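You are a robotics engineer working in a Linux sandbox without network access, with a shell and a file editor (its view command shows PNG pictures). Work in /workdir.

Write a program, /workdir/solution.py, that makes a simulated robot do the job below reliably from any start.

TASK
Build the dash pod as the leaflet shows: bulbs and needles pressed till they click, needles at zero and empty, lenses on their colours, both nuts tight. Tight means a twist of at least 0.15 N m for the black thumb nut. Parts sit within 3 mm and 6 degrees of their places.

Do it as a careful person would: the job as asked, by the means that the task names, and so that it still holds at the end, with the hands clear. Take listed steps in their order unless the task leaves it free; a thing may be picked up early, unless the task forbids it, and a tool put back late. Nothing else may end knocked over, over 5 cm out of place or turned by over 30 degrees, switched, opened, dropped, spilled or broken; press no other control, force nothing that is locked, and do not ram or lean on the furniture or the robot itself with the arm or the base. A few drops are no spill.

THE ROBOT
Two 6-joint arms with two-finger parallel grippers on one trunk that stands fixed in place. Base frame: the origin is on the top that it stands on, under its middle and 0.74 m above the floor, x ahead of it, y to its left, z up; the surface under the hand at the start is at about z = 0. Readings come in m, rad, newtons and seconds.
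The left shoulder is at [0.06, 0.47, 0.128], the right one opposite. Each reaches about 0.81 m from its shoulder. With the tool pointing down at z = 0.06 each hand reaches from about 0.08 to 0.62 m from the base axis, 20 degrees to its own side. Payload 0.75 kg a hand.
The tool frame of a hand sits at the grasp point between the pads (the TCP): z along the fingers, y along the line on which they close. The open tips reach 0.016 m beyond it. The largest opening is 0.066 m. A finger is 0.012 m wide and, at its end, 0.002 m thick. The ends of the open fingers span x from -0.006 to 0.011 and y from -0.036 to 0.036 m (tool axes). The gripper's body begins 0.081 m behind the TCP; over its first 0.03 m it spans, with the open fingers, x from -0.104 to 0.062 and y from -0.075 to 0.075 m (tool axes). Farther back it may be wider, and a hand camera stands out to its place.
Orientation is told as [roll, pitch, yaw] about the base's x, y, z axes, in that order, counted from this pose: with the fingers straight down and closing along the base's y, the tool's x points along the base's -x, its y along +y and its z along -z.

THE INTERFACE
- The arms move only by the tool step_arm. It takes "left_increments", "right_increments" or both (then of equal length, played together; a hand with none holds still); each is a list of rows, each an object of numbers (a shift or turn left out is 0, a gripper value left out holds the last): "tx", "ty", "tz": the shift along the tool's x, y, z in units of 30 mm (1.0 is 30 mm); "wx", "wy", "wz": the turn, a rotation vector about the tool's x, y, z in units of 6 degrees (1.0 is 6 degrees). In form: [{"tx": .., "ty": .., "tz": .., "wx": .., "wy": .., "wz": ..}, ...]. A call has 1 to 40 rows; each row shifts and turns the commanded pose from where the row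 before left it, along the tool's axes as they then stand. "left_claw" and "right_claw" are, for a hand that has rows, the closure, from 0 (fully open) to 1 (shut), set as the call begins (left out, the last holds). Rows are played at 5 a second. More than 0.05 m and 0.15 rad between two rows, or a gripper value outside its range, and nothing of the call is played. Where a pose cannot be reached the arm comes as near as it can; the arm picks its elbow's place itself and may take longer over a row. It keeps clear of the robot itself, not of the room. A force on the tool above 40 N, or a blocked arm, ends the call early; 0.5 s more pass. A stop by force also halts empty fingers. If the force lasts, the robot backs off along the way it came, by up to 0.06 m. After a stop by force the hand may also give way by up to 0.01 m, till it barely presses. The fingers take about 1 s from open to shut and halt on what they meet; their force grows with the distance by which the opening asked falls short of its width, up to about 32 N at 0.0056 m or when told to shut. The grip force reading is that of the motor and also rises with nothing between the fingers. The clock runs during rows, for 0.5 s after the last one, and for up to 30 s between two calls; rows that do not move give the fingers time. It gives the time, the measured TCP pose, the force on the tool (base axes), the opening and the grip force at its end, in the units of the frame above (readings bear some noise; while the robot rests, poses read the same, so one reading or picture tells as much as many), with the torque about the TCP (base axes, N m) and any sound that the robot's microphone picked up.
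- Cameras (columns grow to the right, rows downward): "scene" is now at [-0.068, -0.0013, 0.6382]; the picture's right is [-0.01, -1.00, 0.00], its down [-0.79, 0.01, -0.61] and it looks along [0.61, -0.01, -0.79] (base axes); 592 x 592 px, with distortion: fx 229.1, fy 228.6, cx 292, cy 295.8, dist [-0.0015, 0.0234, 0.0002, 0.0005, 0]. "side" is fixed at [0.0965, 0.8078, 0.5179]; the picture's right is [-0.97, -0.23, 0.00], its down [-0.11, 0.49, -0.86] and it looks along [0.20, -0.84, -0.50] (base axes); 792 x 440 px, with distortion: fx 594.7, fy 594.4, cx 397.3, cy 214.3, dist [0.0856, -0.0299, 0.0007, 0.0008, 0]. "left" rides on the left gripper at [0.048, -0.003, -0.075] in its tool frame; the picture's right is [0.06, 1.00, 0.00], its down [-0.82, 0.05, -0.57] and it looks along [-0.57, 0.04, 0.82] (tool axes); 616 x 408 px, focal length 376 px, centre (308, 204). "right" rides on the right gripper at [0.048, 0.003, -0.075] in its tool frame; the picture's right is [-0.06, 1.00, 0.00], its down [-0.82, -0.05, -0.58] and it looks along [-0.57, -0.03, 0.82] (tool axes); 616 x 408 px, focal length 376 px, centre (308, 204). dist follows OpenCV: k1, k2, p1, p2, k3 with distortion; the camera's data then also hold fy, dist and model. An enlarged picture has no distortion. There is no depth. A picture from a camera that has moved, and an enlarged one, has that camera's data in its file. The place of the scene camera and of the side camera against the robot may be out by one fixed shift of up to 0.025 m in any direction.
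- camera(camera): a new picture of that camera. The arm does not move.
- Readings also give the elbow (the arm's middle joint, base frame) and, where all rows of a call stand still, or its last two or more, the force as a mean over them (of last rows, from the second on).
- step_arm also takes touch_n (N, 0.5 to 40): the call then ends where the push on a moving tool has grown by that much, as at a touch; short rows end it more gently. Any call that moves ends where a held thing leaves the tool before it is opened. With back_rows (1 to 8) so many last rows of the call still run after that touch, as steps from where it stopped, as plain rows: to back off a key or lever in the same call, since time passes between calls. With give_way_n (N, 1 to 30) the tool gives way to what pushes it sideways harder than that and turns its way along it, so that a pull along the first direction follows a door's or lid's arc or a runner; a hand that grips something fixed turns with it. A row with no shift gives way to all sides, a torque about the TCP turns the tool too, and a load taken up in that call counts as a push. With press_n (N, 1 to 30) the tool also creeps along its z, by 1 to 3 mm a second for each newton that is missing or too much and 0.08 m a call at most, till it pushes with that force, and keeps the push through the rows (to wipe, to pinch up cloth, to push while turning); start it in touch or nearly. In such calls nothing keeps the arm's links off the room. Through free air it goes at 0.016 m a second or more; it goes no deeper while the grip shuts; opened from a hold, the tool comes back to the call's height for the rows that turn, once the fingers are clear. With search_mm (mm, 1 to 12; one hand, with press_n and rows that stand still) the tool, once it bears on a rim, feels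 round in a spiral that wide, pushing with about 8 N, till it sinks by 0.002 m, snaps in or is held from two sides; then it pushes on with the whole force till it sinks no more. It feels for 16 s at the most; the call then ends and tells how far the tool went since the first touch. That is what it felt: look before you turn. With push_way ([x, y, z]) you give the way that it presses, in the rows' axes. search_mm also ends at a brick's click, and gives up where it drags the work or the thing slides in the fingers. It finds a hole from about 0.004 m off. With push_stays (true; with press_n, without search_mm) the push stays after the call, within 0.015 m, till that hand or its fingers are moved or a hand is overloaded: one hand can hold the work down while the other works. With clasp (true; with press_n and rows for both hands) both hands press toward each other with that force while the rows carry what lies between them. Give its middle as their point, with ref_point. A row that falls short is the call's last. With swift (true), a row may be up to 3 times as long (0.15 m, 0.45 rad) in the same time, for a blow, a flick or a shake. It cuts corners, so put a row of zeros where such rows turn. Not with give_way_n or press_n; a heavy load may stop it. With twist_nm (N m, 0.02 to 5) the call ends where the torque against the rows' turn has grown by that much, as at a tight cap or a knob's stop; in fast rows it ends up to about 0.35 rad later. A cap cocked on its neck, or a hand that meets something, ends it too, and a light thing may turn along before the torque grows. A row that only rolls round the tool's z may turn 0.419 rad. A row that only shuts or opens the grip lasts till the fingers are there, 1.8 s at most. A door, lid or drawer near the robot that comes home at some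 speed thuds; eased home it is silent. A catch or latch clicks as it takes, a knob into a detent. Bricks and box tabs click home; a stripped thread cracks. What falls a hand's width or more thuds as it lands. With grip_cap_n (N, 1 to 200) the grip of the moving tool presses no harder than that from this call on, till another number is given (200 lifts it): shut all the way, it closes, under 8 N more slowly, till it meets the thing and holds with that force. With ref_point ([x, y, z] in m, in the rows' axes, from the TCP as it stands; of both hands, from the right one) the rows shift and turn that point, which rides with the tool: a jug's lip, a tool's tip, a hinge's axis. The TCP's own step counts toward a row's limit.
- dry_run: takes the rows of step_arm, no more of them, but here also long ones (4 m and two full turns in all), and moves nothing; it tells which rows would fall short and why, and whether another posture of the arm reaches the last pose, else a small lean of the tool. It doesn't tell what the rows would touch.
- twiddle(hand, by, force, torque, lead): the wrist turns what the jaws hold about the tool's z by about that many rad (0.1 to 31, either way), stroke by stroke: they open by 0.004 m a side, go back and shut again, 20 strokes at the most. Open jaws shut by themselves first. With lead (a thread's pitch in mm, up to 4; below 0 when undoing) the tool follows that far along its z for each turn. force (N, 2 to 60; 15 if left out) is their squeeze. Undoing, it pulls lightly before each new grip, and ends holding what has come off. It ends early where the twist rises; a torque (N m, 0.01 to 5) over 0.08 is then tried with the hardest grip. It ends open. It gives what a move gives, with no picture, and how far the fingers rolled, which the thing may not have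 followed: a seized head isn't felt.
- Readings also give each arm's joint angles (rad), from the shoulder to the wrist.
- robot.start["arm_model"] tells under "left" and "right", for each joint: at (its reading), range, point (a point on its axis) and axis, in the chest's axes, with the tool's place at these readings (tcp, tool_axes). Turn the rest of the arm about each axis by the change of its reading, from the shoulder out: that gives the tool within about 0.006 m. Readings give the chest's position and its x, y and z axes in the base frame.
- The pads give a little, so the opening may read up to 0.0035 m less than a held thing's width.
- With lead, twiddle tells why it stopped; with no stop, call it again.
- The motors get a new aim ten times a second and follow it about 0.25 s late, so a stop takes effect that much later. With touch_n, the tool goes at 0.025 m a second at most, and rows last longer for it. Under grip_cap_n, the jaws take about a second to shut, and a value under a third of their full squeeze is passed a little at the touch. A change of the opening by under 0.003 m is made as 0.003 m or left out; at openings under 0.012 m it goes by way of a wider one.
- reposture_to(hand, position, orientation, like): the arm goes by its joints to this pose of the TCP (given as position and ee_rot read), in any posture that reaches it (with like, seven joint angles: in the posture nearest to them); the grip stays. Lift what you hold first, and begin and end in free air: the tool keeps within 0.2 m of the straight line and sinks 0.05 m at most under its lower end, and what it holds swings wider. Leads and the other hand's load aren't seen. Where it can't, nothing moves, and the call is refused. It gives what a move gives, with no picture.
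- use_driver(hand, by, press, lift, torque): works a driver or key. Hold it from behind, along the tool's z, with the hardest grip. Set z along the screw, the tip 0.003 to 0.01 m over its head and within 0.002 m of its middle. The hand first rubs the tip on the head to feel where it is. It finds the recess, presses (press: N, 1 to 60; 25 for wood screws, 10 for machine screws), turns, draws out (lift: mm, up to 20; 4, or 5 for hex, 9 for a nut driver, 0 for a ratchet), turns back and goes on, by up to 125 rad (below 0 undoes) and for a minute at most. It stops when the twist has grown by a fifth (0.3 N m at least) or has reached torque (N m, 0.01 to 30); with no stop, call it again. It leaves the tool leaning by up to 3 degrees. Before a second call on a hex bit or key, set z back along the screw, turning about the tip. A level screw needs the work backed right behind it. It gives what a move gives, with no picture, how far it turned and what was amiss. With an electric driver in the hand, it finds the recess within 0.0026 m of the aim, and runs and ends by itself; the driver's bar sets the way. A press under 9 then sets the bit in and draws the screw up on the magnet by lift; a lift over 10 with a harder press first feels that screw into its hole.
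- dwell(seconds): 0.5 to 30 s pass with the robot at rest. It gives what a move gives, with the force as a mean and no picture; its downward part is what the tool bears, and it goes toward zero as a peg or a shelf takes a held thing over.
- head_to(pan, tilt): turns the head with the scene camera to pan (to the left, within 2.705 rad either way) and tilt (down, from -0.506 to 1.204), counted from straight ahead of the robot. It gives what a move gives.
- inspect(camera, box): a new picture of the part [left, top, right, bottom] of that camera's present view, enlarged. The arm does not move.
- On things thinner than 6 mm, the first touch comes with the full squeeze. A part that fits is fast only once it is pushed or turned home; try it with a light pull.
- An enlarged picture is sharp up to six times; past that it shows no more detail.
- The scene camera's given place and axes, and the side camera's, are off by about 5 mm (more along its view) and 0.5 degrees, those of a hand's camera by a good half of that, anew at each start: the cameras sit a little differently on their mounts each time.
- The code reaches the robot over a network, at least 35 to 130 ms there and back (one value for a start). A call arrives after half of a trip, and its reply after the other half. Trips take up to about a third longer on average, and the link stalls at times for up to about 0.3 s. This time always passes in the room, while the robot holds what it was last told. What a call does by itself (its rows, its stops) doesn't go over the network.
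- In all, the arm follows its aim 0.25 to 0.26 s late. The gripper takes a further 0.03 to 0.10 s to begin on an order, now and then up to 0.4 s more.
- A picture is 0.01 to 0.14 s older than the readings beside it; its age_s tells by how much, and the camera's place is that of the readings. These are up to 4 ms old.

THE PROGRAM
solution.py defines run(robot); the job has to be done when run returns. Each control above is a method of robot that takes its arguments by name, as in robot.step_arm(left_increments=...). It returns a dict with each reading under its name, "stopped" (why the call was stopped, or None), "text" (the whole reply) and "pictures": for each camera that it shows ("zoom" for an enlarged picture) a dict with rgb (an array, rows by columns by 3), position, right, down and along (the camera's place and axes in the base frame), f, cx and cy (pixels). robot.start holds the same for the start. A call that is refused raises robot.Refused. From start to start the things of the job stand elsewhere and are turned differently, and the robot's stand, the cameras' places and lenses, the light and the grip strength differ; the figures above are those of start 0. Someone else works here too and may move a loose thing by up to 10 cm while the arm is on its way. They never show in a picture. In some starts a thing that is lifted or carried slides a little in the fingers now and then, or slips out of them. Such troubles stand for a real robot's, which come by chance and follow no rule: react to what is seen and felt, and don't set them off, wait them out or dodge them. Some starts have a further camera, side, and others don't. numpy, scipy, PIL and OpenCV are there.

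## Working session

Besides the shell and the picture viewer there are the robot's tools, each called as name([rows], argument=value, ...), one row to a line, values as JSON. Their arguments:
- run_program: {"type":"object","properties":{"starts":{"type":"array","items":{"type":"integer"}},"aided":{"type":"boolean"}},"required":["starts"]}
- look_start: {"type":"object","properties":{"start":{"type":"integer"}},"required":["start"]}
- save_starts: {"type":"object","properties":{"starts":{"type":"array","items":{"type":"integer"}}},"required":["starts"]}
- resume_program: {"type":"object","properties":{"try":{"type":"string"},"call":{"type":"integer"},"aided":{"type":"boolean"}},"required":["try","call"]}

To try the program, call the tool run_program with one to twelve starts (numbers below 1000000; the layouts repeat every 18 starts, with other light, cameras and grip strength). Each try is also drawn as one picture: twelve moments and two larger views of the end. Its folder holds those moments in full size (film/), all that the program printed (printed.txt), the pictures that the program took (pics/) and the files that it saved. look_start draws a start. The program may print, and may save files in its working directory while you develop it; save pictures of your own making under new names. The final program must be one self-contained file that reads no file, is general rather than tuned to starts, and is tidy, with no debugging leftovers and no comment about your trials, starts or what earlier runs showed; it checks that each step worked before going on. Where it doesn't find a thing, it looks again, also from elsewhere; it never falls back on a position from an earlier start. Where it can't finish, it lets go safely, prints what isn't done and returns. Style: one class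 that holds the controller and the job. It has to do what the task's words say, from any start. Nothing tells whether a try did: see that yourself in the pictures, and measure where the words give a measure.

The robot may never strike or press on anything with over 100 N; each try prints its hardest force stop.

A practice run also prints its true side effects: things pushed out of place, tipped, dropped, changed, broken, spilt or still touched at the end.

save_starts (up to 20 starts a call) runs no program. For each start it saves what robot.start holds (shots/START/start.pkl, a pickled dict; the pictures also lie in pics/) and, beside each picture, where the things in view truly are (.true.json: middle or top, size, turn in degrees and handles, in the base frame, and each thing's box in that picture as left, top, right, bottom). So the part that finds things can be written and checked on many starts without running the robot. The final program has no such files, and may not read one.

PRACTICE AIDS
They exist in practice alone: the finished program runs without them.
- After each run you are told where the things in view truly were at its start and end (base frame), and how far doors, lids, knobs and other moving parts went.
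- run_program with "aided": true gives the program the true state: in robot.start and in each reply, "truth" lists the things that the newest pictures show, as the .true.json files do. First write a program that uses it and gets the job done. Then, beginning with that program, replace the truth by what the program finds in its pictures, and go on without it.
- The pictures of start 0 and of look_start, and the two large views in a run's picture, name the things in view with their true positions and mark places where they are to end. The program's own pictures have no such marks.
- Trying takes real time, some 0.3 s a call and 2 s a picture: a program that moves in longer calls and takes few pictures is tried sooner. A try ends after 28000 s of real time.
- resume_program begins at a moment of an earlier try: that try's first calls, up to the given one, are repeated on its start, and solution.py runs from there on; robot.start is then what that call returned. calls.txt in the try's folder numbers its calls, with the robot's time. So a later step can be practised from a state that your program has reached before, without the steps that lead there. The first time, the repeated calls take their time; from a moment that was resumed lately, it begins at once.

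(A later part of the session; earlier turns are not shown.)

run_program(starts=[144,145,146,147,148,149,150,151,152,153,154,155])

```text
start 144: the program ran to its end; ended at 1747 s after 1032 calls; force stops 0; side effects: none; picture: runs/049_start144/film.png
truly, at the start (base frame, m): green lamp lens middle [0.337, 0.254, 0.027], turned -94.0 degrees; blue lamp lens middle [0.315, 0.15, 0.027], turned -90.0 degrees; red lamp lens middle [0.383, 0.328, 0.027], turned 93.0 degrees; orange lamp lens middle [0.315, 0.202, 0.027], turned -90.0 degrees; speedometer middle [0.41, 0.183, 0.027], turned -90.0 degrees; fuel gauge middle [0.457, 0.352, 0.023], turned -56.0 degrees; dash pod cover middle [0.411, -0.248, 0.034], turned -90.0 degrees; dash bulb middle [0.275, 0.292, 0.018], turned 176.0 degrees; dash bulb middle [0.196, 0.265, 0.012], turned 180.0 degrees; dash bulb middle [0.25, 0.215, 0.025], turned -90.0 degrees; dash bulb middle [0.223, 0.147, 0.018], turned 2.0 degrees; dash bulb middle [0.216, 0.093, 0.018], turned 51.0 degrees; long needle middle [0.236, -0.131, 0.017], turned 52.0 degrees; short needle middle [0.255, -0.231, 0.017], turned -90.0 degrees; black thumb nut middle [0.25, -0.285, 0.019], turned -90.0 degrees; black thumb nut middle [0.301, -0.282, 0.019], turned 84.0 degrees
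truly, at the end (base frame, m): green lamp lens middle [0.323, 0.041, 0.041], turned -13.0 degrees; blue lamp lens middle [0.323, 0.007, 0.041], turned -9.0 degrees; red lamp lens middle [0.323, -0.027, 0.041], turned 127.0 degrees; orange lamp lens middle [0.322, -0.061, 0.041], turned 80.0 degrees; speedometer middle [0.376, 0.018, 0.041], turned -90.0 degrees; fuel gauge middle [0.381, -0.064, 0.041], turned -91.0 degrees; dash pod cover middle [0.36, -0.01, 0.06], turned -91.0 degrees; dash bulb middle [0.355, -0.027, 0.039], turned 164.0 degrees; dash bulb middle [0.323, 0.007, 0.039], turned -135.0 degrees; dash bulb middle [0.322, -0.061, 0.039], turned -155.0 degrees; dash bulb middle [0.323, 0.041, 0.039], turned -135.0 degrees; dash bulb middle [0.323, -0.027, 0.039], turned 165.0 degrees; long needle middle [0.37, 0.021, 0.055], turned -90.0 degrees; short needle middle [0.381, -0.056, 0.055], turned -90.0 degrees; black thumb nut middle [0.375, -0.107, 0.072], turned -178.0 degrees; black thumb nut middle [0.376, 0.085, 0.072], turned -144.0 degrees
Trouble: the bulb does not go into its seat
The dash pod is built.

start 145: the program ran to its end; ended at 1543 s after 942 calls; force stops 0; side effects: none; picture: runs/049_start145/film.png
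truly, at the start (base frame, m): green lamp lens middle [0.326, 0.201, 0.027], turned -123.0 degrees; blue lamp lens middle [0.315, 0.1, 0.027], turned -90.0 degrees; red lamp lens middle [0.328, 0.308, 0.015], turned -135.0 degrees; orange lamp lens middle [0.315, 0.152, 0.027], turned -90.0 degrees; speedometer middle [0.44, 0.111, 0.027], turned -140.0 degrees; fuel gauge middle [0.404, 0.311, 0.021], turned -109.0 degrees; dash pod cover middle [0.411, -0.298, 0.034], turned -90.0 degrees; dash bulb middle [0.19, 0.235, 0.006], turned 162.0 degrees; dash bulb middle [0.224, 0.219, 0.018], turned -82.0 degrees; dash bulb middle [0.22, 0.155, 0.018], turned 167.0 degrees; dash bulb middle [0.194, 0.12, 0.006], turned 147.0 degrees; dash bulb middle [0.235, 0.066, 0.018], turned -105.0 degrees; long needle middle [0.217, -0.179, 0.017], turned 140.0 degrees; short needle middle [0.251, -0.283, 0.017], turned -177.0 degrees; black thumb nut middle [0.251, -0.397, 0.019], turned 119.0 degrees; black thumb nut middle [0.326, -0.4, 0.019], turned -128.0 degrees
truly, at the end (base frame, m): green lamp lens middle [0.323, -0.01, 0.041], turned 120.0 degrees; blue lamp lens middle [0.323, -0.044, 0.041], turned -136.0 degrees; red lamp lens middle [0.323, -0.078, 0.041], turned -38.0 degrees; orange lamp lens middle [0.322, -0.112, 0.041], turned -1.0 degrees; speedometer middle [0.375, -0.032, 0.041], turned -90.0 degrees; fuel gauge middle [0.381, -0.114, 0.041], turned -90.0 degrees; dash pod cover middle [0.361, -0.061, 0.06], turned -91.0 degrees; dash bulb middle [0.322, -0.112, 0.039], turned 136.0 degrees; dash bulb middle [0.323, -0.078, 0.039], turned -165.0 degrees; dash bulb middle [0.356, -0.078, 0.039], turned -90.0 degrees; dash bulb middle [0.323, -0.01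, 0.039], turned 30.0 degrees; dash bulb middle [0.323, -0.044, 0.039], turned 148.0 degrees; long needle middle [0.369, -0.029, 0.055], turned -91.0 degrees; short needle middle [0.381, -0.107, 0.055], turned -90.0 degrees; black thumb nut middle [0.375, -0.157, 0.072], turned 37.0 degrees; black thumb nut middle [0.376, 0.035, 0.072], turned 141.0 degrees
The dash pod is built.

start 146: the program ran to its end; ended at 1527 s after 937 calls; force stops 0; side effects: none; picture: runs/049_start146/film.png
truly, at the start (base frame, m): green lamp lens middle [0.361, 0.221, 0.027], turned 21.0 degrees; blue lamp lens middle [0.295, 0.082, 0.027], turned -2.0 degrees; red lamp lens middle [0.29, 0.251, 0.027], turned -5.0 degrees; orange lamp lens middle [0.33, 0.178, 0.027], turned -50.0 degrees; speedometer middle [0.426, 0.112, 0.027], turned 89.0 degrees; fuel gauge middle [0.446, 0.194, 0.027], turned -134.0 degrees; dash pod cover middle [0.411, -0.298, 0.034], turned -90.0 degrees; dash bulb middle [0.246, 0.277, 0.018], turned 8.0 degrees; dash bulb middle [0.229, 0.205, 0.018], turned 13.0 degrees; dash bulb middle [0.213, 0.13, 0.018], turned 27.0 degrees; dash bulb middle [0.145, 0.2, 0.006], turned -34.0 degrees; dash bulb middle [0.236, 0.043, 0.018], turned 123.0 degrees; long needle middle [0.211, -0.144, 0.017], turned -142.0 degrees; short needle middle [0.26, -0.225, 0.017], turned -48.0 degrees; black thumb nut middle [0.228, -0.321, 0.019], turned 35.0 degrees; black thumb nut middle [0.321, -0.301, 0.019], turned -50.0 degrees
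truly, at the end (base frame, m): green lamp lens middle [0.322, -0.009, 0.041], turned 71.0 degrees; blue lamp lens middle [0.323, -0.043, 0.041], turned -157.0 degrees; red lamp lens middle [0.323, -0.077, 0.041], turned 115.0 degrees; orange lamp lens middle [0.322, -0.111, 0.041], turned 51.0 degrees; speedometer middle [0.376, -0.031, 0.041], turned -90.0 degrees; fuel gauge middle [0.381, -0.113, 0.041], turned -91.0 degrees; dash pod cover middle [0.36, -0.06, 0.06], turned -90.0 degrees; dash bulb middle [0.323, -0.043, 0.039], turned 165.0 degrees; dash bulb middle [0.323, -0.009, 0.039], turned 135.0 degrees; dash bulb middle [0.356, -0.077, 0.039], turned 166.0 degrees; dash bulb middle [0.323, -0.111, 0.039], turned 46.0 degrees; dash bulb middle [0.323, -0.077, 0.039], turned 180.0 degrees; long needle middle [0.37, -0.028, 0.055], turned -90.0 degrees; short needle middle [0.381, -0.105, 0.055], turned -90.0 degrees; black thumb nut middle [0.376, -0.156, 0.072], turned -92.0 degrees; black thumb nut middle [0.376, 0.036, 0.072], turned 71.0 degrees
The dash pod is built.

start 147: the program ran to its end; ended at 1535 s after 999 calls; force stops 0; side effects: none; picture: runs/049_start147/film.png
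truly, at the start (base frame, m): green lamp lens middle [0.345, 0.353, 0.027], turned -5.0 degrees; blue lamp lens middle [0.311, 0.24, 0.027], turned 27.0 degrees; red lamp lens middle [0.307, 0.466, 0.01], turned 2.0 degrees; orange lamp lens middle [0.315, 0.302, 0.027], turned -90.0 degrees; speedometer middle [0.41, 0.283, 0.027], turned -90.0 degrees; fuel gauge middle [0.403, 0.436, 0.027], turned -60.0 degrees; dash pod cover middle [0.447, -0.243, 0.031], turned 4.0 degrees; dash bulb middle [0.256, 0.428, 0.018], turned -86.0 degrees; dash bulb middle [0.201, 0.314, 0.006], turned -154.0 degrees; dash bulb middle [0.215, 0.265, 0.018], turned 45.0 degrees; dash bulb middle [0.25, 0.275, 0.025], turned -90.0 degrees; dash bulb middle [0.224, 0.207, 0.018], turned -23.0 degrees; long needle middle [0.171, 0.017, 0.005], turned -56.0 degrees; short needle middle [0.255, -0.069, 0.017], turned -150.0 degrees; black thumb nut middle [0.255, -0.205, 0.019], turned 11.0 degrees; black thumb nut middle [0.309, -0.183, 0.019], turned -175.0 degrees
truly, at the end (base frame, m): green lamp lens middle [0.323, 0.141, 0.041], turned 120.0 degrees; blue lamp lens middle [0.323, 0.107, 0.041], turned -102.0 degrees; red lamp lens middle [0.322, 0.073, 0.041], turned -6.0 degrees; orange lamp lens middle [0.322, 0.04, 0.041], turned -152.0 degrees; speedometer middle [0.376, 0.119, 0.041], turned -91.0 degrees; fuel gauge middle [0.382, 0.037, 0.041], turned -90.0 degrees; dash pod cover middle [0.36, 0.09, 0.06], turned -90.0 degrees; dash bulb middle [0.323, 0.107, 0.039], turned 46.0 degrees; dash bulb middle [0.323, 0.141, 0.039], turned -60.0 degrees; dash bulb middle [0.323, 0.073, 0.039], turned 164.0 degrees; dash bulb middle [0.323, 0.039, 0.039], turned -105.0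 degrees; dash bulb middle [0.356, 0.073, 0.039], turned 76.0 degrees; long needle middle [0.37, 0.122, 0.055], turned -91.0 degrees; short needle middle [0.382, 0.044, 0.055], turned -89.0 degrees; black thumb nut middle [0.375, -0.006, 0.072], turned -128.0 degrees; black thumb nut middle [0.376, 0.186, 0.072], turned -166.0 degrees
Trouble: the red lens is not where it was
The dash pod is built.

start 148: the program ran to its end; ended at 1605 s after 961 calls; force stops 0; side effects: none; picture: runs/049_start148/film.png
truly, at the start (base frame, m): green lamp lens middle [0.33, 0.313, 0.027], turned 5.0 degrees; blue lamp lens middle [0.315, 0.2, 0.027], turned -90.0 degrees; red lamp lens middle [0.368, 0.413, 0.01], turned 1.0 degrees; orange lamp lens middle [0.315, 0.252, 0.027], turned -90.0 degrees; speedometer middle [0.41, 0.233, 0.027], turned -90.0 degrees; fuel gauge middle [0.448, 0.31, 0.027], turned 88.0 degrees; dash pod cover middle [0.411, -0.198, 0.034], turned -90.0 degrees; dash bulb middle [0.249, 0.383, 0.018], turned 1.0 degrees; dash bulb middle [0.219, 0.318, 0.018], turned 15.0 degrees; dash bulb middle [0.278, 0.248, 0.018], turned -123.0 degrees; dash bulb middle [0.214, 0.267, 0.018], turned 51.0 degrees; dash bulb middle [0.213, 0.181, 0.018], turned -2.0 degrees; long needle middle [0.249, -0.124, 0.017], turned -90.0 degrees; short needle middle [0.286, -0.166, 0.017], turned -89.0 degrees; black thumb nut middle [0.259, -0.282, 0.019], turned 44.0 degrees; black thumb nut middle [0.305, -0.299, 0.019], turned -36.0 degrees
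truly, at the end (base frame, m): green lamp lens middle [0.322, 0.09, 0.041], turned 150.0 degrees; blue lamp lens middle [0.322, 0.056, 0.041], turned -51.0 degrees; red lamp lens middle [0.323, 0.023, 0.041], turned -150.0 degrees; orange lamp lens middle [0.322, -0.012, 0.041], turned 22.0 degrees; speedometer middle [0.375, 0.069, 0.041], turned -90.0 degrees; fuel gauge middle [0.381, -0.013, 0.041], turned -90.0 degrees; dash pod cover middle [0.36, 0.04, 0.06], turned -90.0 degrees; dash bulb middle [0.322, 0.023, 0.039], turned -180.0 degrees; dash bulb middle [0.322, 0.091, 0.039], turned -165.0 degrees; dash bulb middle [0.322, 0.057, 0.039], turned 12.0 degrees; dash bulb middle [0.322, -0.011, 0.039], turned 45.0 degrees; dash bulb middle [0.355, 0.023, 0.039], turned 60.0 degrees; long needle middle [0.369, 0.072, 0.055], turned -91.0 degrees; short needle middle [0.381, -0.006, 0.055], turned -90.0 degrees; black thumb nut middle [0.375, -0.056, 0.072], turned -82.0 degrees; black thumb nut middle [0.375, 0.136, 0.072], turned -29.0 degrees
The dash pod is built.

start 149: the program ran to its end; ended at 1561 s after 967 calls; force stops 0; side effects: none; picture: runs/049_start149/film.png
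truly, at the start (base frame, m): green lamp lens middle [0.326, 0.342, 0.027], turned -165.0 degrees; blue lamp lens middle [0.258, 0.214, 0.027], turned -136.0 degrees; red lamp lens middle [0.298, 0.421, 0.01], turned -4.0 degrees; orange lamp lens middle [0.249, 0.276, 0.027], turned 51.0 degrees; speedometer middle [0.343, 0.232, 0.027], turned -172.0 degrees; fuel gauge middle [0.384, 0.362, 0.027], turned -37.0 degrees; dash pod cover middle [0.398, -0.276, 0.032], turned 176.0 degrees; dash bulb middle [0.217, 0.406, 0.006], turned -127.0 degrees; dash bulb middle [0.199, 0.363, 0.018], turned -89.0 degrees; dash bulb middle [0.166, 0.272, 0.018], turned -67.0 degrees; dash bulb middle [0.2, 0.225, 0.025], turned -90.0 degrees; dash bulb middle [0.168, 0.159, 0.018], turned 28.0 degrees; long needle middle [0.171, -0.088, 0.017], turned 118.0 degrees; short needle middle [0.216, -0.113, 0.017], turned -111.0 degrees; black thumb nut middle [0.202, -0.204, 0.019], turned -130.0 degrees; black thumb nut middle [0.255, -0.255, 0.019], turned -90.0 degrees
truly, at the end (base frame, m): green lamp lens middle [0.272, 0.091, 0.041], turned -162.0 degrees; blue lamp lens middle [0.272, 0.057, 0.041], turned -97.0 degrees; red lamp lens middle [0.272, 0.022, 0.041], turned -60.0 degrees; orange lamp lens middle [0.272, -0.011, 0.041], turned -106.0 degrees; speedometer middle [0.326, 0.069, 0.041], turned -90.0 degrees; fuel gauge middle [0.331, -0.014, 0.041], turned -90.0 degrees; dash pod cover middle [0.31, 0.04, 0.06], turned -90.0 degrees; dash bulb middle [0.272, 0.057, 0.039], turned 30.0 degrees; dash bulb middle [0.272, 0.091, 0.039], turned -29.0 degrees; dash bulb middle [0.305, 0.023, 0.039], turned -180.0 degrees; dash bulb middle [0.272, -0.011, 0.039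], turned -34.0 degrees; dash bulb middle [0.272, 0.023, 0.039], turned -164.0 degrees; long needle middle [0.32, 0.072, 0.055], turned -89.0 degrees; short needle middle [0.331, -0.006, 0.055], turned -90.0 degrees; black thumb nut middle [0.325, 0.136, 0.072], turned 38.0 degrees; black thumb nut middle [0.325, -0.056, 0.072], turned 14.0 degrees
The dash pod is built.

start 150: the program ran to its end; ended at 1591 s after 962 calls; force stops 0; side effects: none; picture: runs/049_start150/film.png
truly, at the start (base frame, m): green lamp lens middle [0.383, 0.31, 0.027], turned 115.0 degrees; blue lamp lens middle [0.315, 0.2, 0.027], turned -90.0 degrees; red lamp lens middle [0.374, 0.363, 0.027], turned 79.0 degrees; orange lamp lens middle [0.315, 0.252, 0.027], turned -90.0 degrees; speedometer middle [0.421, 0.23, 0.027], turned -36.0 degrees; fuel gauge middle [0.437, 0.316, 0.027], turned 104.0 degrees; dash pod cover middle [0.411, -0.198, 0.034], turned -90.0 degrees; dash bulb middle [0.263, 0.376, 0.018], turned 1.0 degrees; dash bulb middle [0.25, 0.305, 0.025], turned -90.0 degrees; dash bulb middle [0.22, 0.285, 0.018], turned -87.0 degrees; dash bulb middle [0.25, 0.225, 0.025], turned -90.0 degrees; dash bulb middle [0.273, 0.153, 0.018], turned 10.0 degrees; long needle middle [0.255, -0.098, 0.017], turned -177.0 degrees; short needle middle [0.255, -0.181, 0.017], turned -90.0 degrees; black thumb nut middle [0.265, -0.233, 0.019], turned -69.0 degrees; black thumb nut middle [0.31, -0.227, 0.019], turned 77.0 degrees
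truly, at the end (base frame, m): green lamp lens middle [0.323, 0.09, 0.041], turned -113.0 degrees; blue lamp lens middle [0.322, 0.057, 0.041], turned -33.0 degrees; red lamp lens middle [0.322, 0.023, 0.041], turned 92.0 degrees; orange lamp lens middle [0.322, -0.012, 0.041], turned -4.0 degrees; speedometer middle [0.375, 0.069, 0.041], turned -90.0 degrees; fuel gauge middle [0.381, -0.014, 0.041], turned -90.0 degrees; dash pod cover middle [0.36, 0.039, 0.06], turned -90.0 degrees; dash bulb middle [0.322, 0.057, 0.039], turned 178.0 degrees; dash bulb middle [0.355, 0.023, 0.039], turned 31.0 degrees; dash bulb middle [0.322, 0.023, 0.039], turned -179.0 degrees; dash bulb middle [0.322, -0.011, 0.039], turned 46.0 degrees; dash bulb middle [0.323, 0.091, 0.039], turned 90.0 degrees; long needle middle [0.369, 0.072, 0.055], turned -90.0 degrees; short needle middle [0.381, -0.006, 0.055], turned -91.0 degrees; black thumb nut middle [0.375, -0.056, 0.072], turned -163.0 degrees; black thumb nut middle [0.376, 0.136, 0.072], turned 119.0 degrees
The dash pod is built.

start 151: the program ran to its end; ended at 1536 s after 972 calls; force stops 0; side effects: none; picture: runs/049_start151/film.png
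truly, at the start (base frame, m): green lamp lens middle [0.424, 0.26, 0.027], turned -6.0 degrees; blue lamp lens middle [0.315, 0.15, 0.027], turned -90.0 degrees; red lamp lens middle [0.417, 0.334, 0.027], turned -154.0 degrees; orange lamp lens middle [0.314, 0.231, 0.027], turned 79.0 degrees; speedometer middle [0.41, 0.183, 0.027], turned -90.0 degrees; fuel gauge middle [0.292, 0.337, 0.027], turned -98.0 degrees; dash pod cover middle [0.411, -0.248, 0.034], turned -90.0 degrees; dash bulb middle [0.25, 0.295, 0.025], turned -90.0 degrees; dash bulb middle [0.25, 0.255, 0.025], turned -90.0 degrees; dash bulb middle [0.25, 0.215, 0.025], turned -90.0 degrees; dash bulb middle [0.227, 0.161, 0.018], turned 8.0 degrees; dash bulb middle [0.25, 0.135, 0.025], turned -90.0 degrees; long needle middle [0.251, -0.147, 0.017], turned -171.0 degrees; short needle middle [0.288, -0.247, 0.017], turned 139.0 degrees; black thumb nut middle [0.191, -0.266, 0.012], turned 88.0 degrees; black thumb nut middle [0.321, -0.339, 0.019], turned -111.0 degrees
truly, at the end (base frame, m): green lamp lens middle [0.323, 0.04, 0.041], turned 33.0 degrees; blue lamp lens middle [0.323, 0.007, 0.041], turned -36.0 degrees; red lamp lens middle [0.323, -0.028, 0.041], turned -97.0 degrees; orange lamp lens middle [0.323, -0.061, 0.041], turned -111.0 degrees; speedometer middle [0.375, 0.019, 0.041], turned -91.0 degrees; fuel gauge middle [0.381, -0.064, 0.041], turned -90.0 degrees; dash pod cover middle [0.36, -0.011, 0.06], turned -90.0 degrees; dash bulb middle [0.322, 0.007, 0.039], turned 27.0 degrees; dash bulb middle [0.355, -0.027, 0.039], turned -9.0 degrees; dash bulb middle [0.322, -0.027, 0.039], turned 56.0 degrees; dash bulb middle [0.323, 0.041, 0.039], turned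 164.0 degrees; dash bulb middle [0.322, -0.061, 0.039], turned -172.0 degrees; long needle middle [0.369, 0.022, 0.055], turned -90.0 degrees; short needle middle [0.381, -0.057, 0.055], turned -90.0 degrees; black thumb nut middle [0.375, -0.106, 0.072], turned 67.0 degrees; black thumb nut middle [0.376, 0.086, 0.072], turned -144.0 degrees
Trouble: the orange lens is not where it was
The dash pod is built.

start 152: the program ran to its end; ended at 1448 s after 936 calls; force stops 0; side effects: none; picture: runs/049_start152/film.png
truly, at the start (base frame, m): green lamp lens middle [0.334, 0.289, 0.027], turned 158.0 degrees; blue lamp lens middle [0.315, 0.2, 0.027], turned -90.0 degrees; red lamp lens middle [0.33, 0.405, 0.015], turned 127.0 degrees; orange lamp lens middle [0.315, 0.252, 0.027], turned -90.0 degrees; speedometer middle [0.446, 0.212, 0.027], turned 149.0 degrees; fuel gauge middle [0.427, 0.378, 0.027], turned 178.0 degrees; dash pod cover middle [0.411, -0.198, 0.034], turned -90.0 degrees; dash bulb middle [0.242, 0.381, 0.018], turned 22.0 degrees; dash bulb middle [0.25, 0.305, 0.025], turned -90.0 degrees; dash bulb middle [0.224, 0.268, 0.018], turned 13.0 degrees; dash bulb middle [0.25, 0.225, 0.025], turned -90.0 degrees; dash bulb middle [0.213, 0.174, 0.018], turned 4.0 degrees; long needle middle [0.249, -0.124, 0.017], turned -90.0 degrees; short needle middle [0.255, -0.181, 0.017], turned -90.0 degrees; black thumb nut middle [0.216, -0.289, 0.019], turned 162.0 degrees; black thumb nut middle [0.318, -0.282, 0.019], turned 174.0 degrees
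truly, at the end (base frame, m): green lamp lens middle [0.322, 0.091, 0.041], turned 16.0 degrees; blue lamp lens middle [0.322, 0.057, 0.041], turned -12.0 degrees; red lamp lens middle [0.322, 0.023, 0.041], turned -106.0 degrees; orange lamp lens middle [0.322, -0.011, 0.041], turned 60.0 degrees; speedometer middle [0.375, 0.068, 0.041], turned -90.0 degrees; fuel gauge middle [0.381, -0.013, 0.041], turned -90.0 degrees; dash pod cover middle [0.36, 0.04, 0.06], turned -90.0 degrees; dash bulb middle [0.322, 0.057, 0.039], turned -175.0 degrees; dash bulb middle [0.355, 0.023, 0.039], turned 153.0 degrees; dash bulb middle [0.322, 0.091, 0.039], turned -162.0 degrees; dash bulb middle [0.322, -0.011, 0.039], turned 100.0 degrees; dash bulb middle [0.322, 0.023, 0.039], turned 179.0 degrees; long needle middle [0.369, 0.071, 0.055], turned -90.0 degrees; short needle middle [0.381, -0.005, 0.055], turned -90.0 degrees; black thumb nut middle [0.375, -0.056, 0.072], turned 94.0 degrees; black thumb nut middle [0.375, 0.136, 0.072], turned 114.0 degrees
The dash pod is built.

start 153: the program ran to its end; ended at 2271 s after 1351 calls; force stops 0; side effects: none; picture: runs/049_start153/film.png
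truly, at the start (base frame, m): green lamp lens middle [0.265, 0.251, 0.027], turned 66.0 degrees; blue lamp lens middle [0.215, 0.15, 0.027], turned -90.0 degrees; red lamp lens middle [0.287, 0.312, 0.027], turned -104.0 degrees; orange lamp lens middle [0.215, 0.202, 0.027], turned -90.0 degrees; speedometer middle [0.291, 0.162, 0.027], turned -134.0 degrees; fuel gauge middle [0.361, 0.341, 0.027], turned 135.0 degrees; dash pod cover middle [0.311, -0.248, 0.034], turned -90.0 degrees; dash bulb middle [0.103, 0.336, 0.006], turned 8.0 degrees; dash bulb middle [0.12, 0.236, 0.018], turned 54.0 degrees; dash bulb middle [0.175, 0.185, 0.018], turned 55.0 degrees; dash bulb middle [0.099, 0.173, 0.006], turned 155.0 degrees; dash bulb middle [0.15, 0.135, 0.025], turned -90.0 degrees; long needle middle [0.149, -0.174, 0.017], turned -90.0 degrees; short needle middle [0.189, -0.199, 0.017], turned 96.0 degrees; black thumb nut middle [0.139, -0.346, 0.019], turned 180.0 degrees; black thumb nut middle [0.207, -0.269, 0.019], turned 9.0 degrees
truly, at the end (base frame, m): green lamp lens middle [0.222, 0.041, 0.041], turned -107.0 degrees; blue lamp lens middle [0.222, 0.007, 0.041], turned 152.0 degrees; red lamp lens middle [0.223, -0.027, 0.041], turned 108.0 degrees; orange lamp lens middle [0.222, -0.061, 0.041], turned 140.0 degrees; speedometer middle [0.275, 0.019, 0.041], turned -90.0 degrees; fuel gauge middle [0.281, -0.063, 0.041], turned -91.0 degrees; dash pod cover middle [0.26, -0.01, 0.06], turned -90.0 degrees; dash bulb middle [0.222, 0.041, 0.039], turned 120.0 degrees; dash bulb middle [0.255, -0.027, 0.039], turned 153.0 degrees; dash bulb middle [0.222, -0.027, 0.039], turned 163.0 degrees; dash bulb middle [0.222, 0.007, 0.039], turned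 14.0 degrees; dash bulb middle [0.222, -0.061, 0.039], turned -91.0 degrees; long needle middle [0.269, 0.022, 0.055], turned -90.0 degrees; short needle middle [0.282, -0.055, 0.055], turned -90.0 degrees; black thumb nut middle [0.276, -0.106, 0.072], turned 115.0 degrees; black thumb nut middle [0.275, 0.086, 0.072], turned -78.0 degrees
Trouble: the left arm was stopped: stopped in row 7 (left hand): the force on the tool changed by as much as was asked; the commanded pose now lies on the row's line, as far along as the tool got
Trouble: the bulb is not in the hand
Trouble: the bulb is not in the hand
Trouble: the bulb is not in the hand
Trouble: the left arm was stopped: out of reach
Trouble: the bulb is not in the hand
Trouble: the bulb is not in the hand
Trouble: the left arm was stopped: out of reach
Trouble: the bulb is not in the hand
Trouble: the bulb is not in the hand
Trouble: the left arm was stopped: out of reach
The dash pod is built.

start 154: the program ran to its end; ended at 1741 s after 1027 calls; force stops 0; side effects: none; picture: runs/049_start154/film.png
truly, at the start (base frame, m): green lamp lens middle [0.326, 0.24, 0.027], turned -112.0 degrees; blue lamp lens middle [0.315, 0.15, 0.027], turned -90.0 degrees; red lamp lens middle [0.38, 0.332, 0.027], turned 27.0 degrees; orange lamp lens middle [0.315, 0.202, 0.027], turned -90.0 degrees; speedometer middle [0.43, 0.166, 0.027], turned 51.0 degrees; fuel gauge middle [0.508, 0.283, 0.021], turned -131.0 degrees; dash pod cover middle [0.411, -0.248, 0.034], turned -90.0 degrees; dash bulb middle [0.196, 0.322, 0.006], turned 24.0 degrees; dash bulb middle [0.271, 0.269, 0.018], turned 1.0 degrees; dash bulb middle [0.273, 0.212, 0.018], turned -23.0 degrees; dash bulb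 middle [0.218, 0.176, 0.018], turned 77.0 degrees; dash bulb middle [0.225, 0.125, 0.018], turned 6.0 degrees; long needle middle [0.186, -0.208, 0.005], turned 97.0 degrees; short needle middle [0.266, -0.195, 0.017], turned 41.0 degrees; black thumb nut middle [0.242, -0.357, 0.019], turned -1.0 degrees; black thumb nut middle [0.295, -0.33, 0.019], turned -48.0 degrees
truly, at the end (base frame, m): green lamp lens middle [0.323, 0.041, 0.041], turned -61.0 degrees; blue lamp lens middle [0.323, 0.007, 0.041], turned 152.0 degrees; red lamp lens middle [0.323, -0.027, 0.041], turned 147.0 degrees; orange lamp lens middle [0.323, -0.061, 0.041], turned -158.0 degrees; speedometer middle [0.376, 0.018, 0.041], turned -90.0 degrees; fuel gauge middle [0.382, -0.064, 0.041], turned -91.0 degrees; dash pod cover middle [0.361, -0.011, 0.06], turned -91.0 degrees; dash bulb middle [0.323, -0.027, 0.039], turned -163.0 degrees; dash bulb middle [0.323, 0.007, 0.039], turned -165.0 degrees; dash bulb middle [0.323, 0.041, 0.039], turned 165.0 degrees; dash bulb middle [0.322, -0.061, 0.039], turned 59.0 degrees; dash bulb middle [0.356, -0.027, 0.039], turned 150.0 degrees; long needle middle [0.37, 0.021, 0.055], turned -90.0 degrees; short needle middle [0.382, -0.057, 0.055], turned -90.0 degrees; black thumb nut middle [0.375, -0.107, 0.072], turned 64.0 degrees; black thumb nut middle [0.376, 0.085, 0.072], turned -95.0 degrees
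The dash pod is built.

start 155: the program ran to its end; ended at 1754 s after 1068 calls; force stops 0; side effects: none; picture: runs/049_start155/film.png
truly, at the start (base frame, m): green lamp lens middle [0.32, 0.392, 0.027], turned -47.0 degrees; blue lamp lens middle [0.315, 0.25, 0.027], turned -90.0 degrees; red lamp lens middle [0.291, 0.467, 0.01], turned 0.0 degrees; orange lamp lens middle [0.357, 0.339, 0.027], turned -175.0 degrees; speedometer middle [0.381, 0.263, 0.027], turned -22.0 degrees; fuel gauge middle [0.505, 0.405, 0.021], turned -93.0 degrees; dash pod cover middle [0.411, -0.148, 0.034], turned -90.0 degrees; dash bulb middle [0.245, 0.433, 0.018], turned -37.0 degrees; dash bulb middle [0.276, 0.377, 0.018], turned -45.0 degrees; dash bulb middle [0.165, 0.35, 0.006], turned 146.0 degrees; dash bulb middle [0.273, 0.311, 0.018], turned 40.0 degrees; dash bulb middle [0.227, 0.277, 0.018], turned 23.0 degrees; long needle middle [0.216, -0.067, 0.017], turned -26.0 degrees; short needle middle [0.277, -0.147, 0.017], turned -162.0 degrees; black thumb nut middle [0.212, -0.184, 0.019], turned -150.0 degrees; black thumb nut middle [0.312, -0.233, 0.019], turned 136.0 degrees
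truly, at the end (base frame, m): green lamp lens middle [0.322, 0.141, 0.041], turned -153.0 degrees; blue lamp lens middle [0.322, 0.106, 0.041], turned -4.0 degrees; red lamp lens middle [0.322, 0.072, 0.041], turned -151.0 degrees; orange lamp lens middle [0.322, 0.038, 0.041], turned -74.0 degrees; speedometer middle [0.375, 0.119, 0.041], turned -90.0 degrees; fuel gauge middle [0.381, 0.037, 0.041], turned -90.0 degrees; dash pod cover middle [0.36, 0.089, 0.06], turned -90.0 degrees; dash bulb middle [0.322, 0.039, 0.039], turned 30.0 degrees; dash bulb middle [0.322, 0.073, 0.039], turned -134.0 degrees; dash bulb middle [0.355, 0.072, 0.039], turned -150.0 degrees; dash bulb middle [0.322, 0.141, 0.039], turned 90.0 degrees; dash bulb middle [0.322, 0.107, 0.039], turned -16.0 degrees; long needle middle [0.369, 0.122, 0.055], turned -90.0 degrees; short needle middle [0.381, 0.044, 0.055], turned -89.0 degrees; black thumb nut middle [0.375, -0.007, 0.072], turned -104.0 degrees; black thumb nut middle [0.375, 0.185, 0.072], turned -174.0 degrees
Trouble: the bulb is not where it was
Trouble: no finger can get at the bulb
Trouble: the bulb has slid in the hand
Trouble: the nut is not where it was
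The dash pod is built.
```

View /workdir/runs/049_start153/film.png

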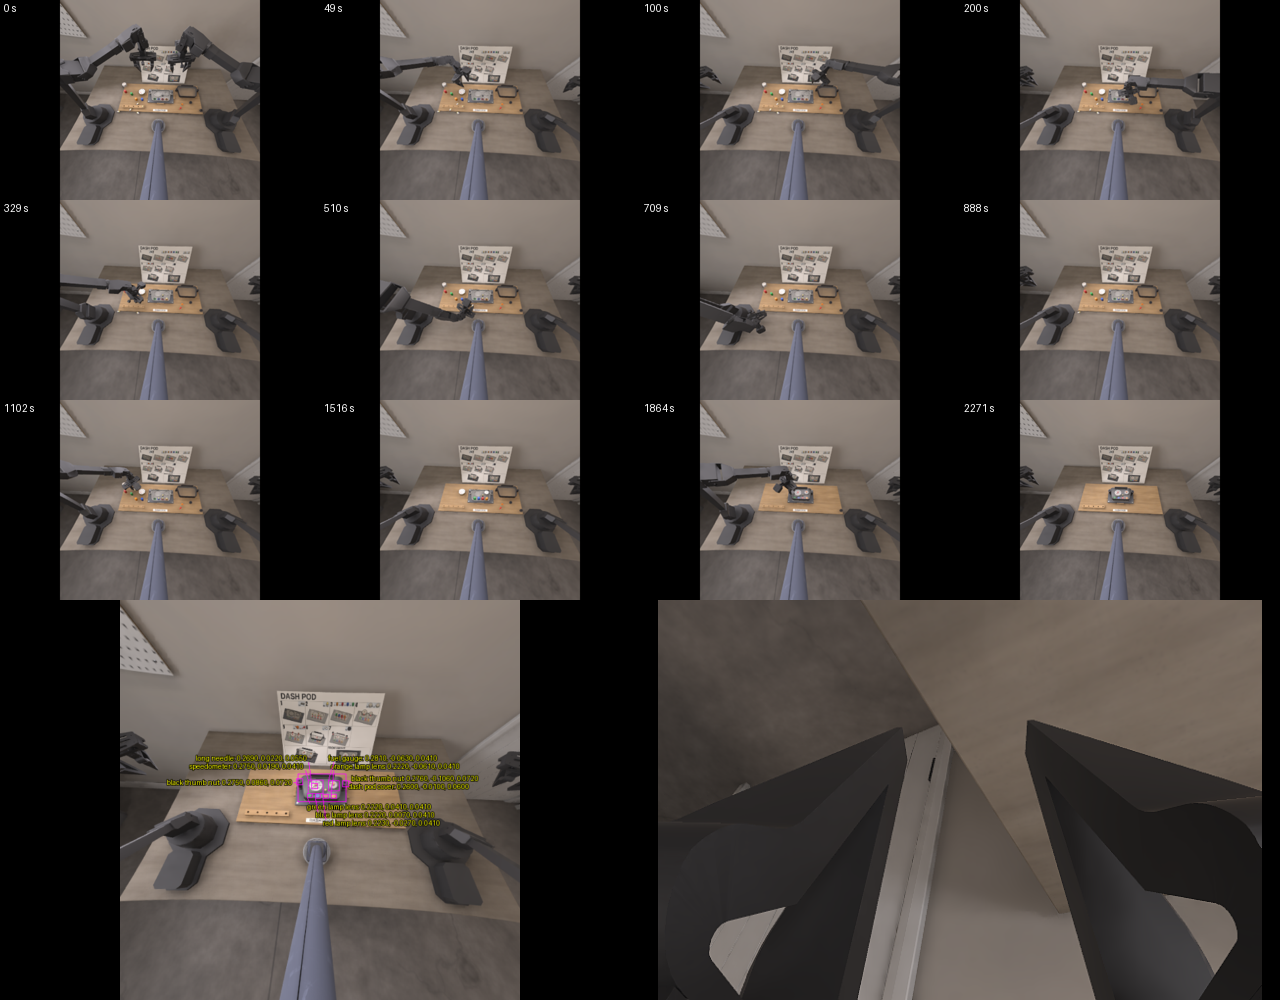

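```bash
cd /workdir && cp solution.py tmp/final_049.py && ls runs/049_start153 && cat runs/049_start153/printed.txt | cut -c1-200 && sed -n 1,12p runs/049_start153/calls.txt | cut -c1-250
```

```text
calls.txt
film
film.png
pics
printed.txt
solution.py
Trouble: the left arm was stopped: stopped in row 7 (left hand): the force on the tool changed by as much as was asked; the commanded pose now lies on the row's line, as far along as the tool got
Trouble: the bulb is not in the hand
Trouble: the bulb is not in the hand
Trouble: the bulb is not in the hand
Trouble: the left arm was stopped: out of reach
Trouble: the bulb is not in the hand
Trouble: the bulb is not in the hand
Trouble: the left arm was stopped: out of reach
Trouble: the bulb is not in the hand
Trouble: the bulb is not in the hand
Trouble: the left arm was stopped: out of reach
The dash pod is built.
1 1.8 s reposture_to
2 6.7 s step_arm
3 7.5 s reposture_to
4 12.3 s step_arm
5 12.4 s camera
6 12.6 s inspect
7 14.8 s inspect
8 15.1 s inspect
9 15.3 s inspect
10 15.4 s inspect
11 15.6 s inspect
12 16.1 s inspect
```

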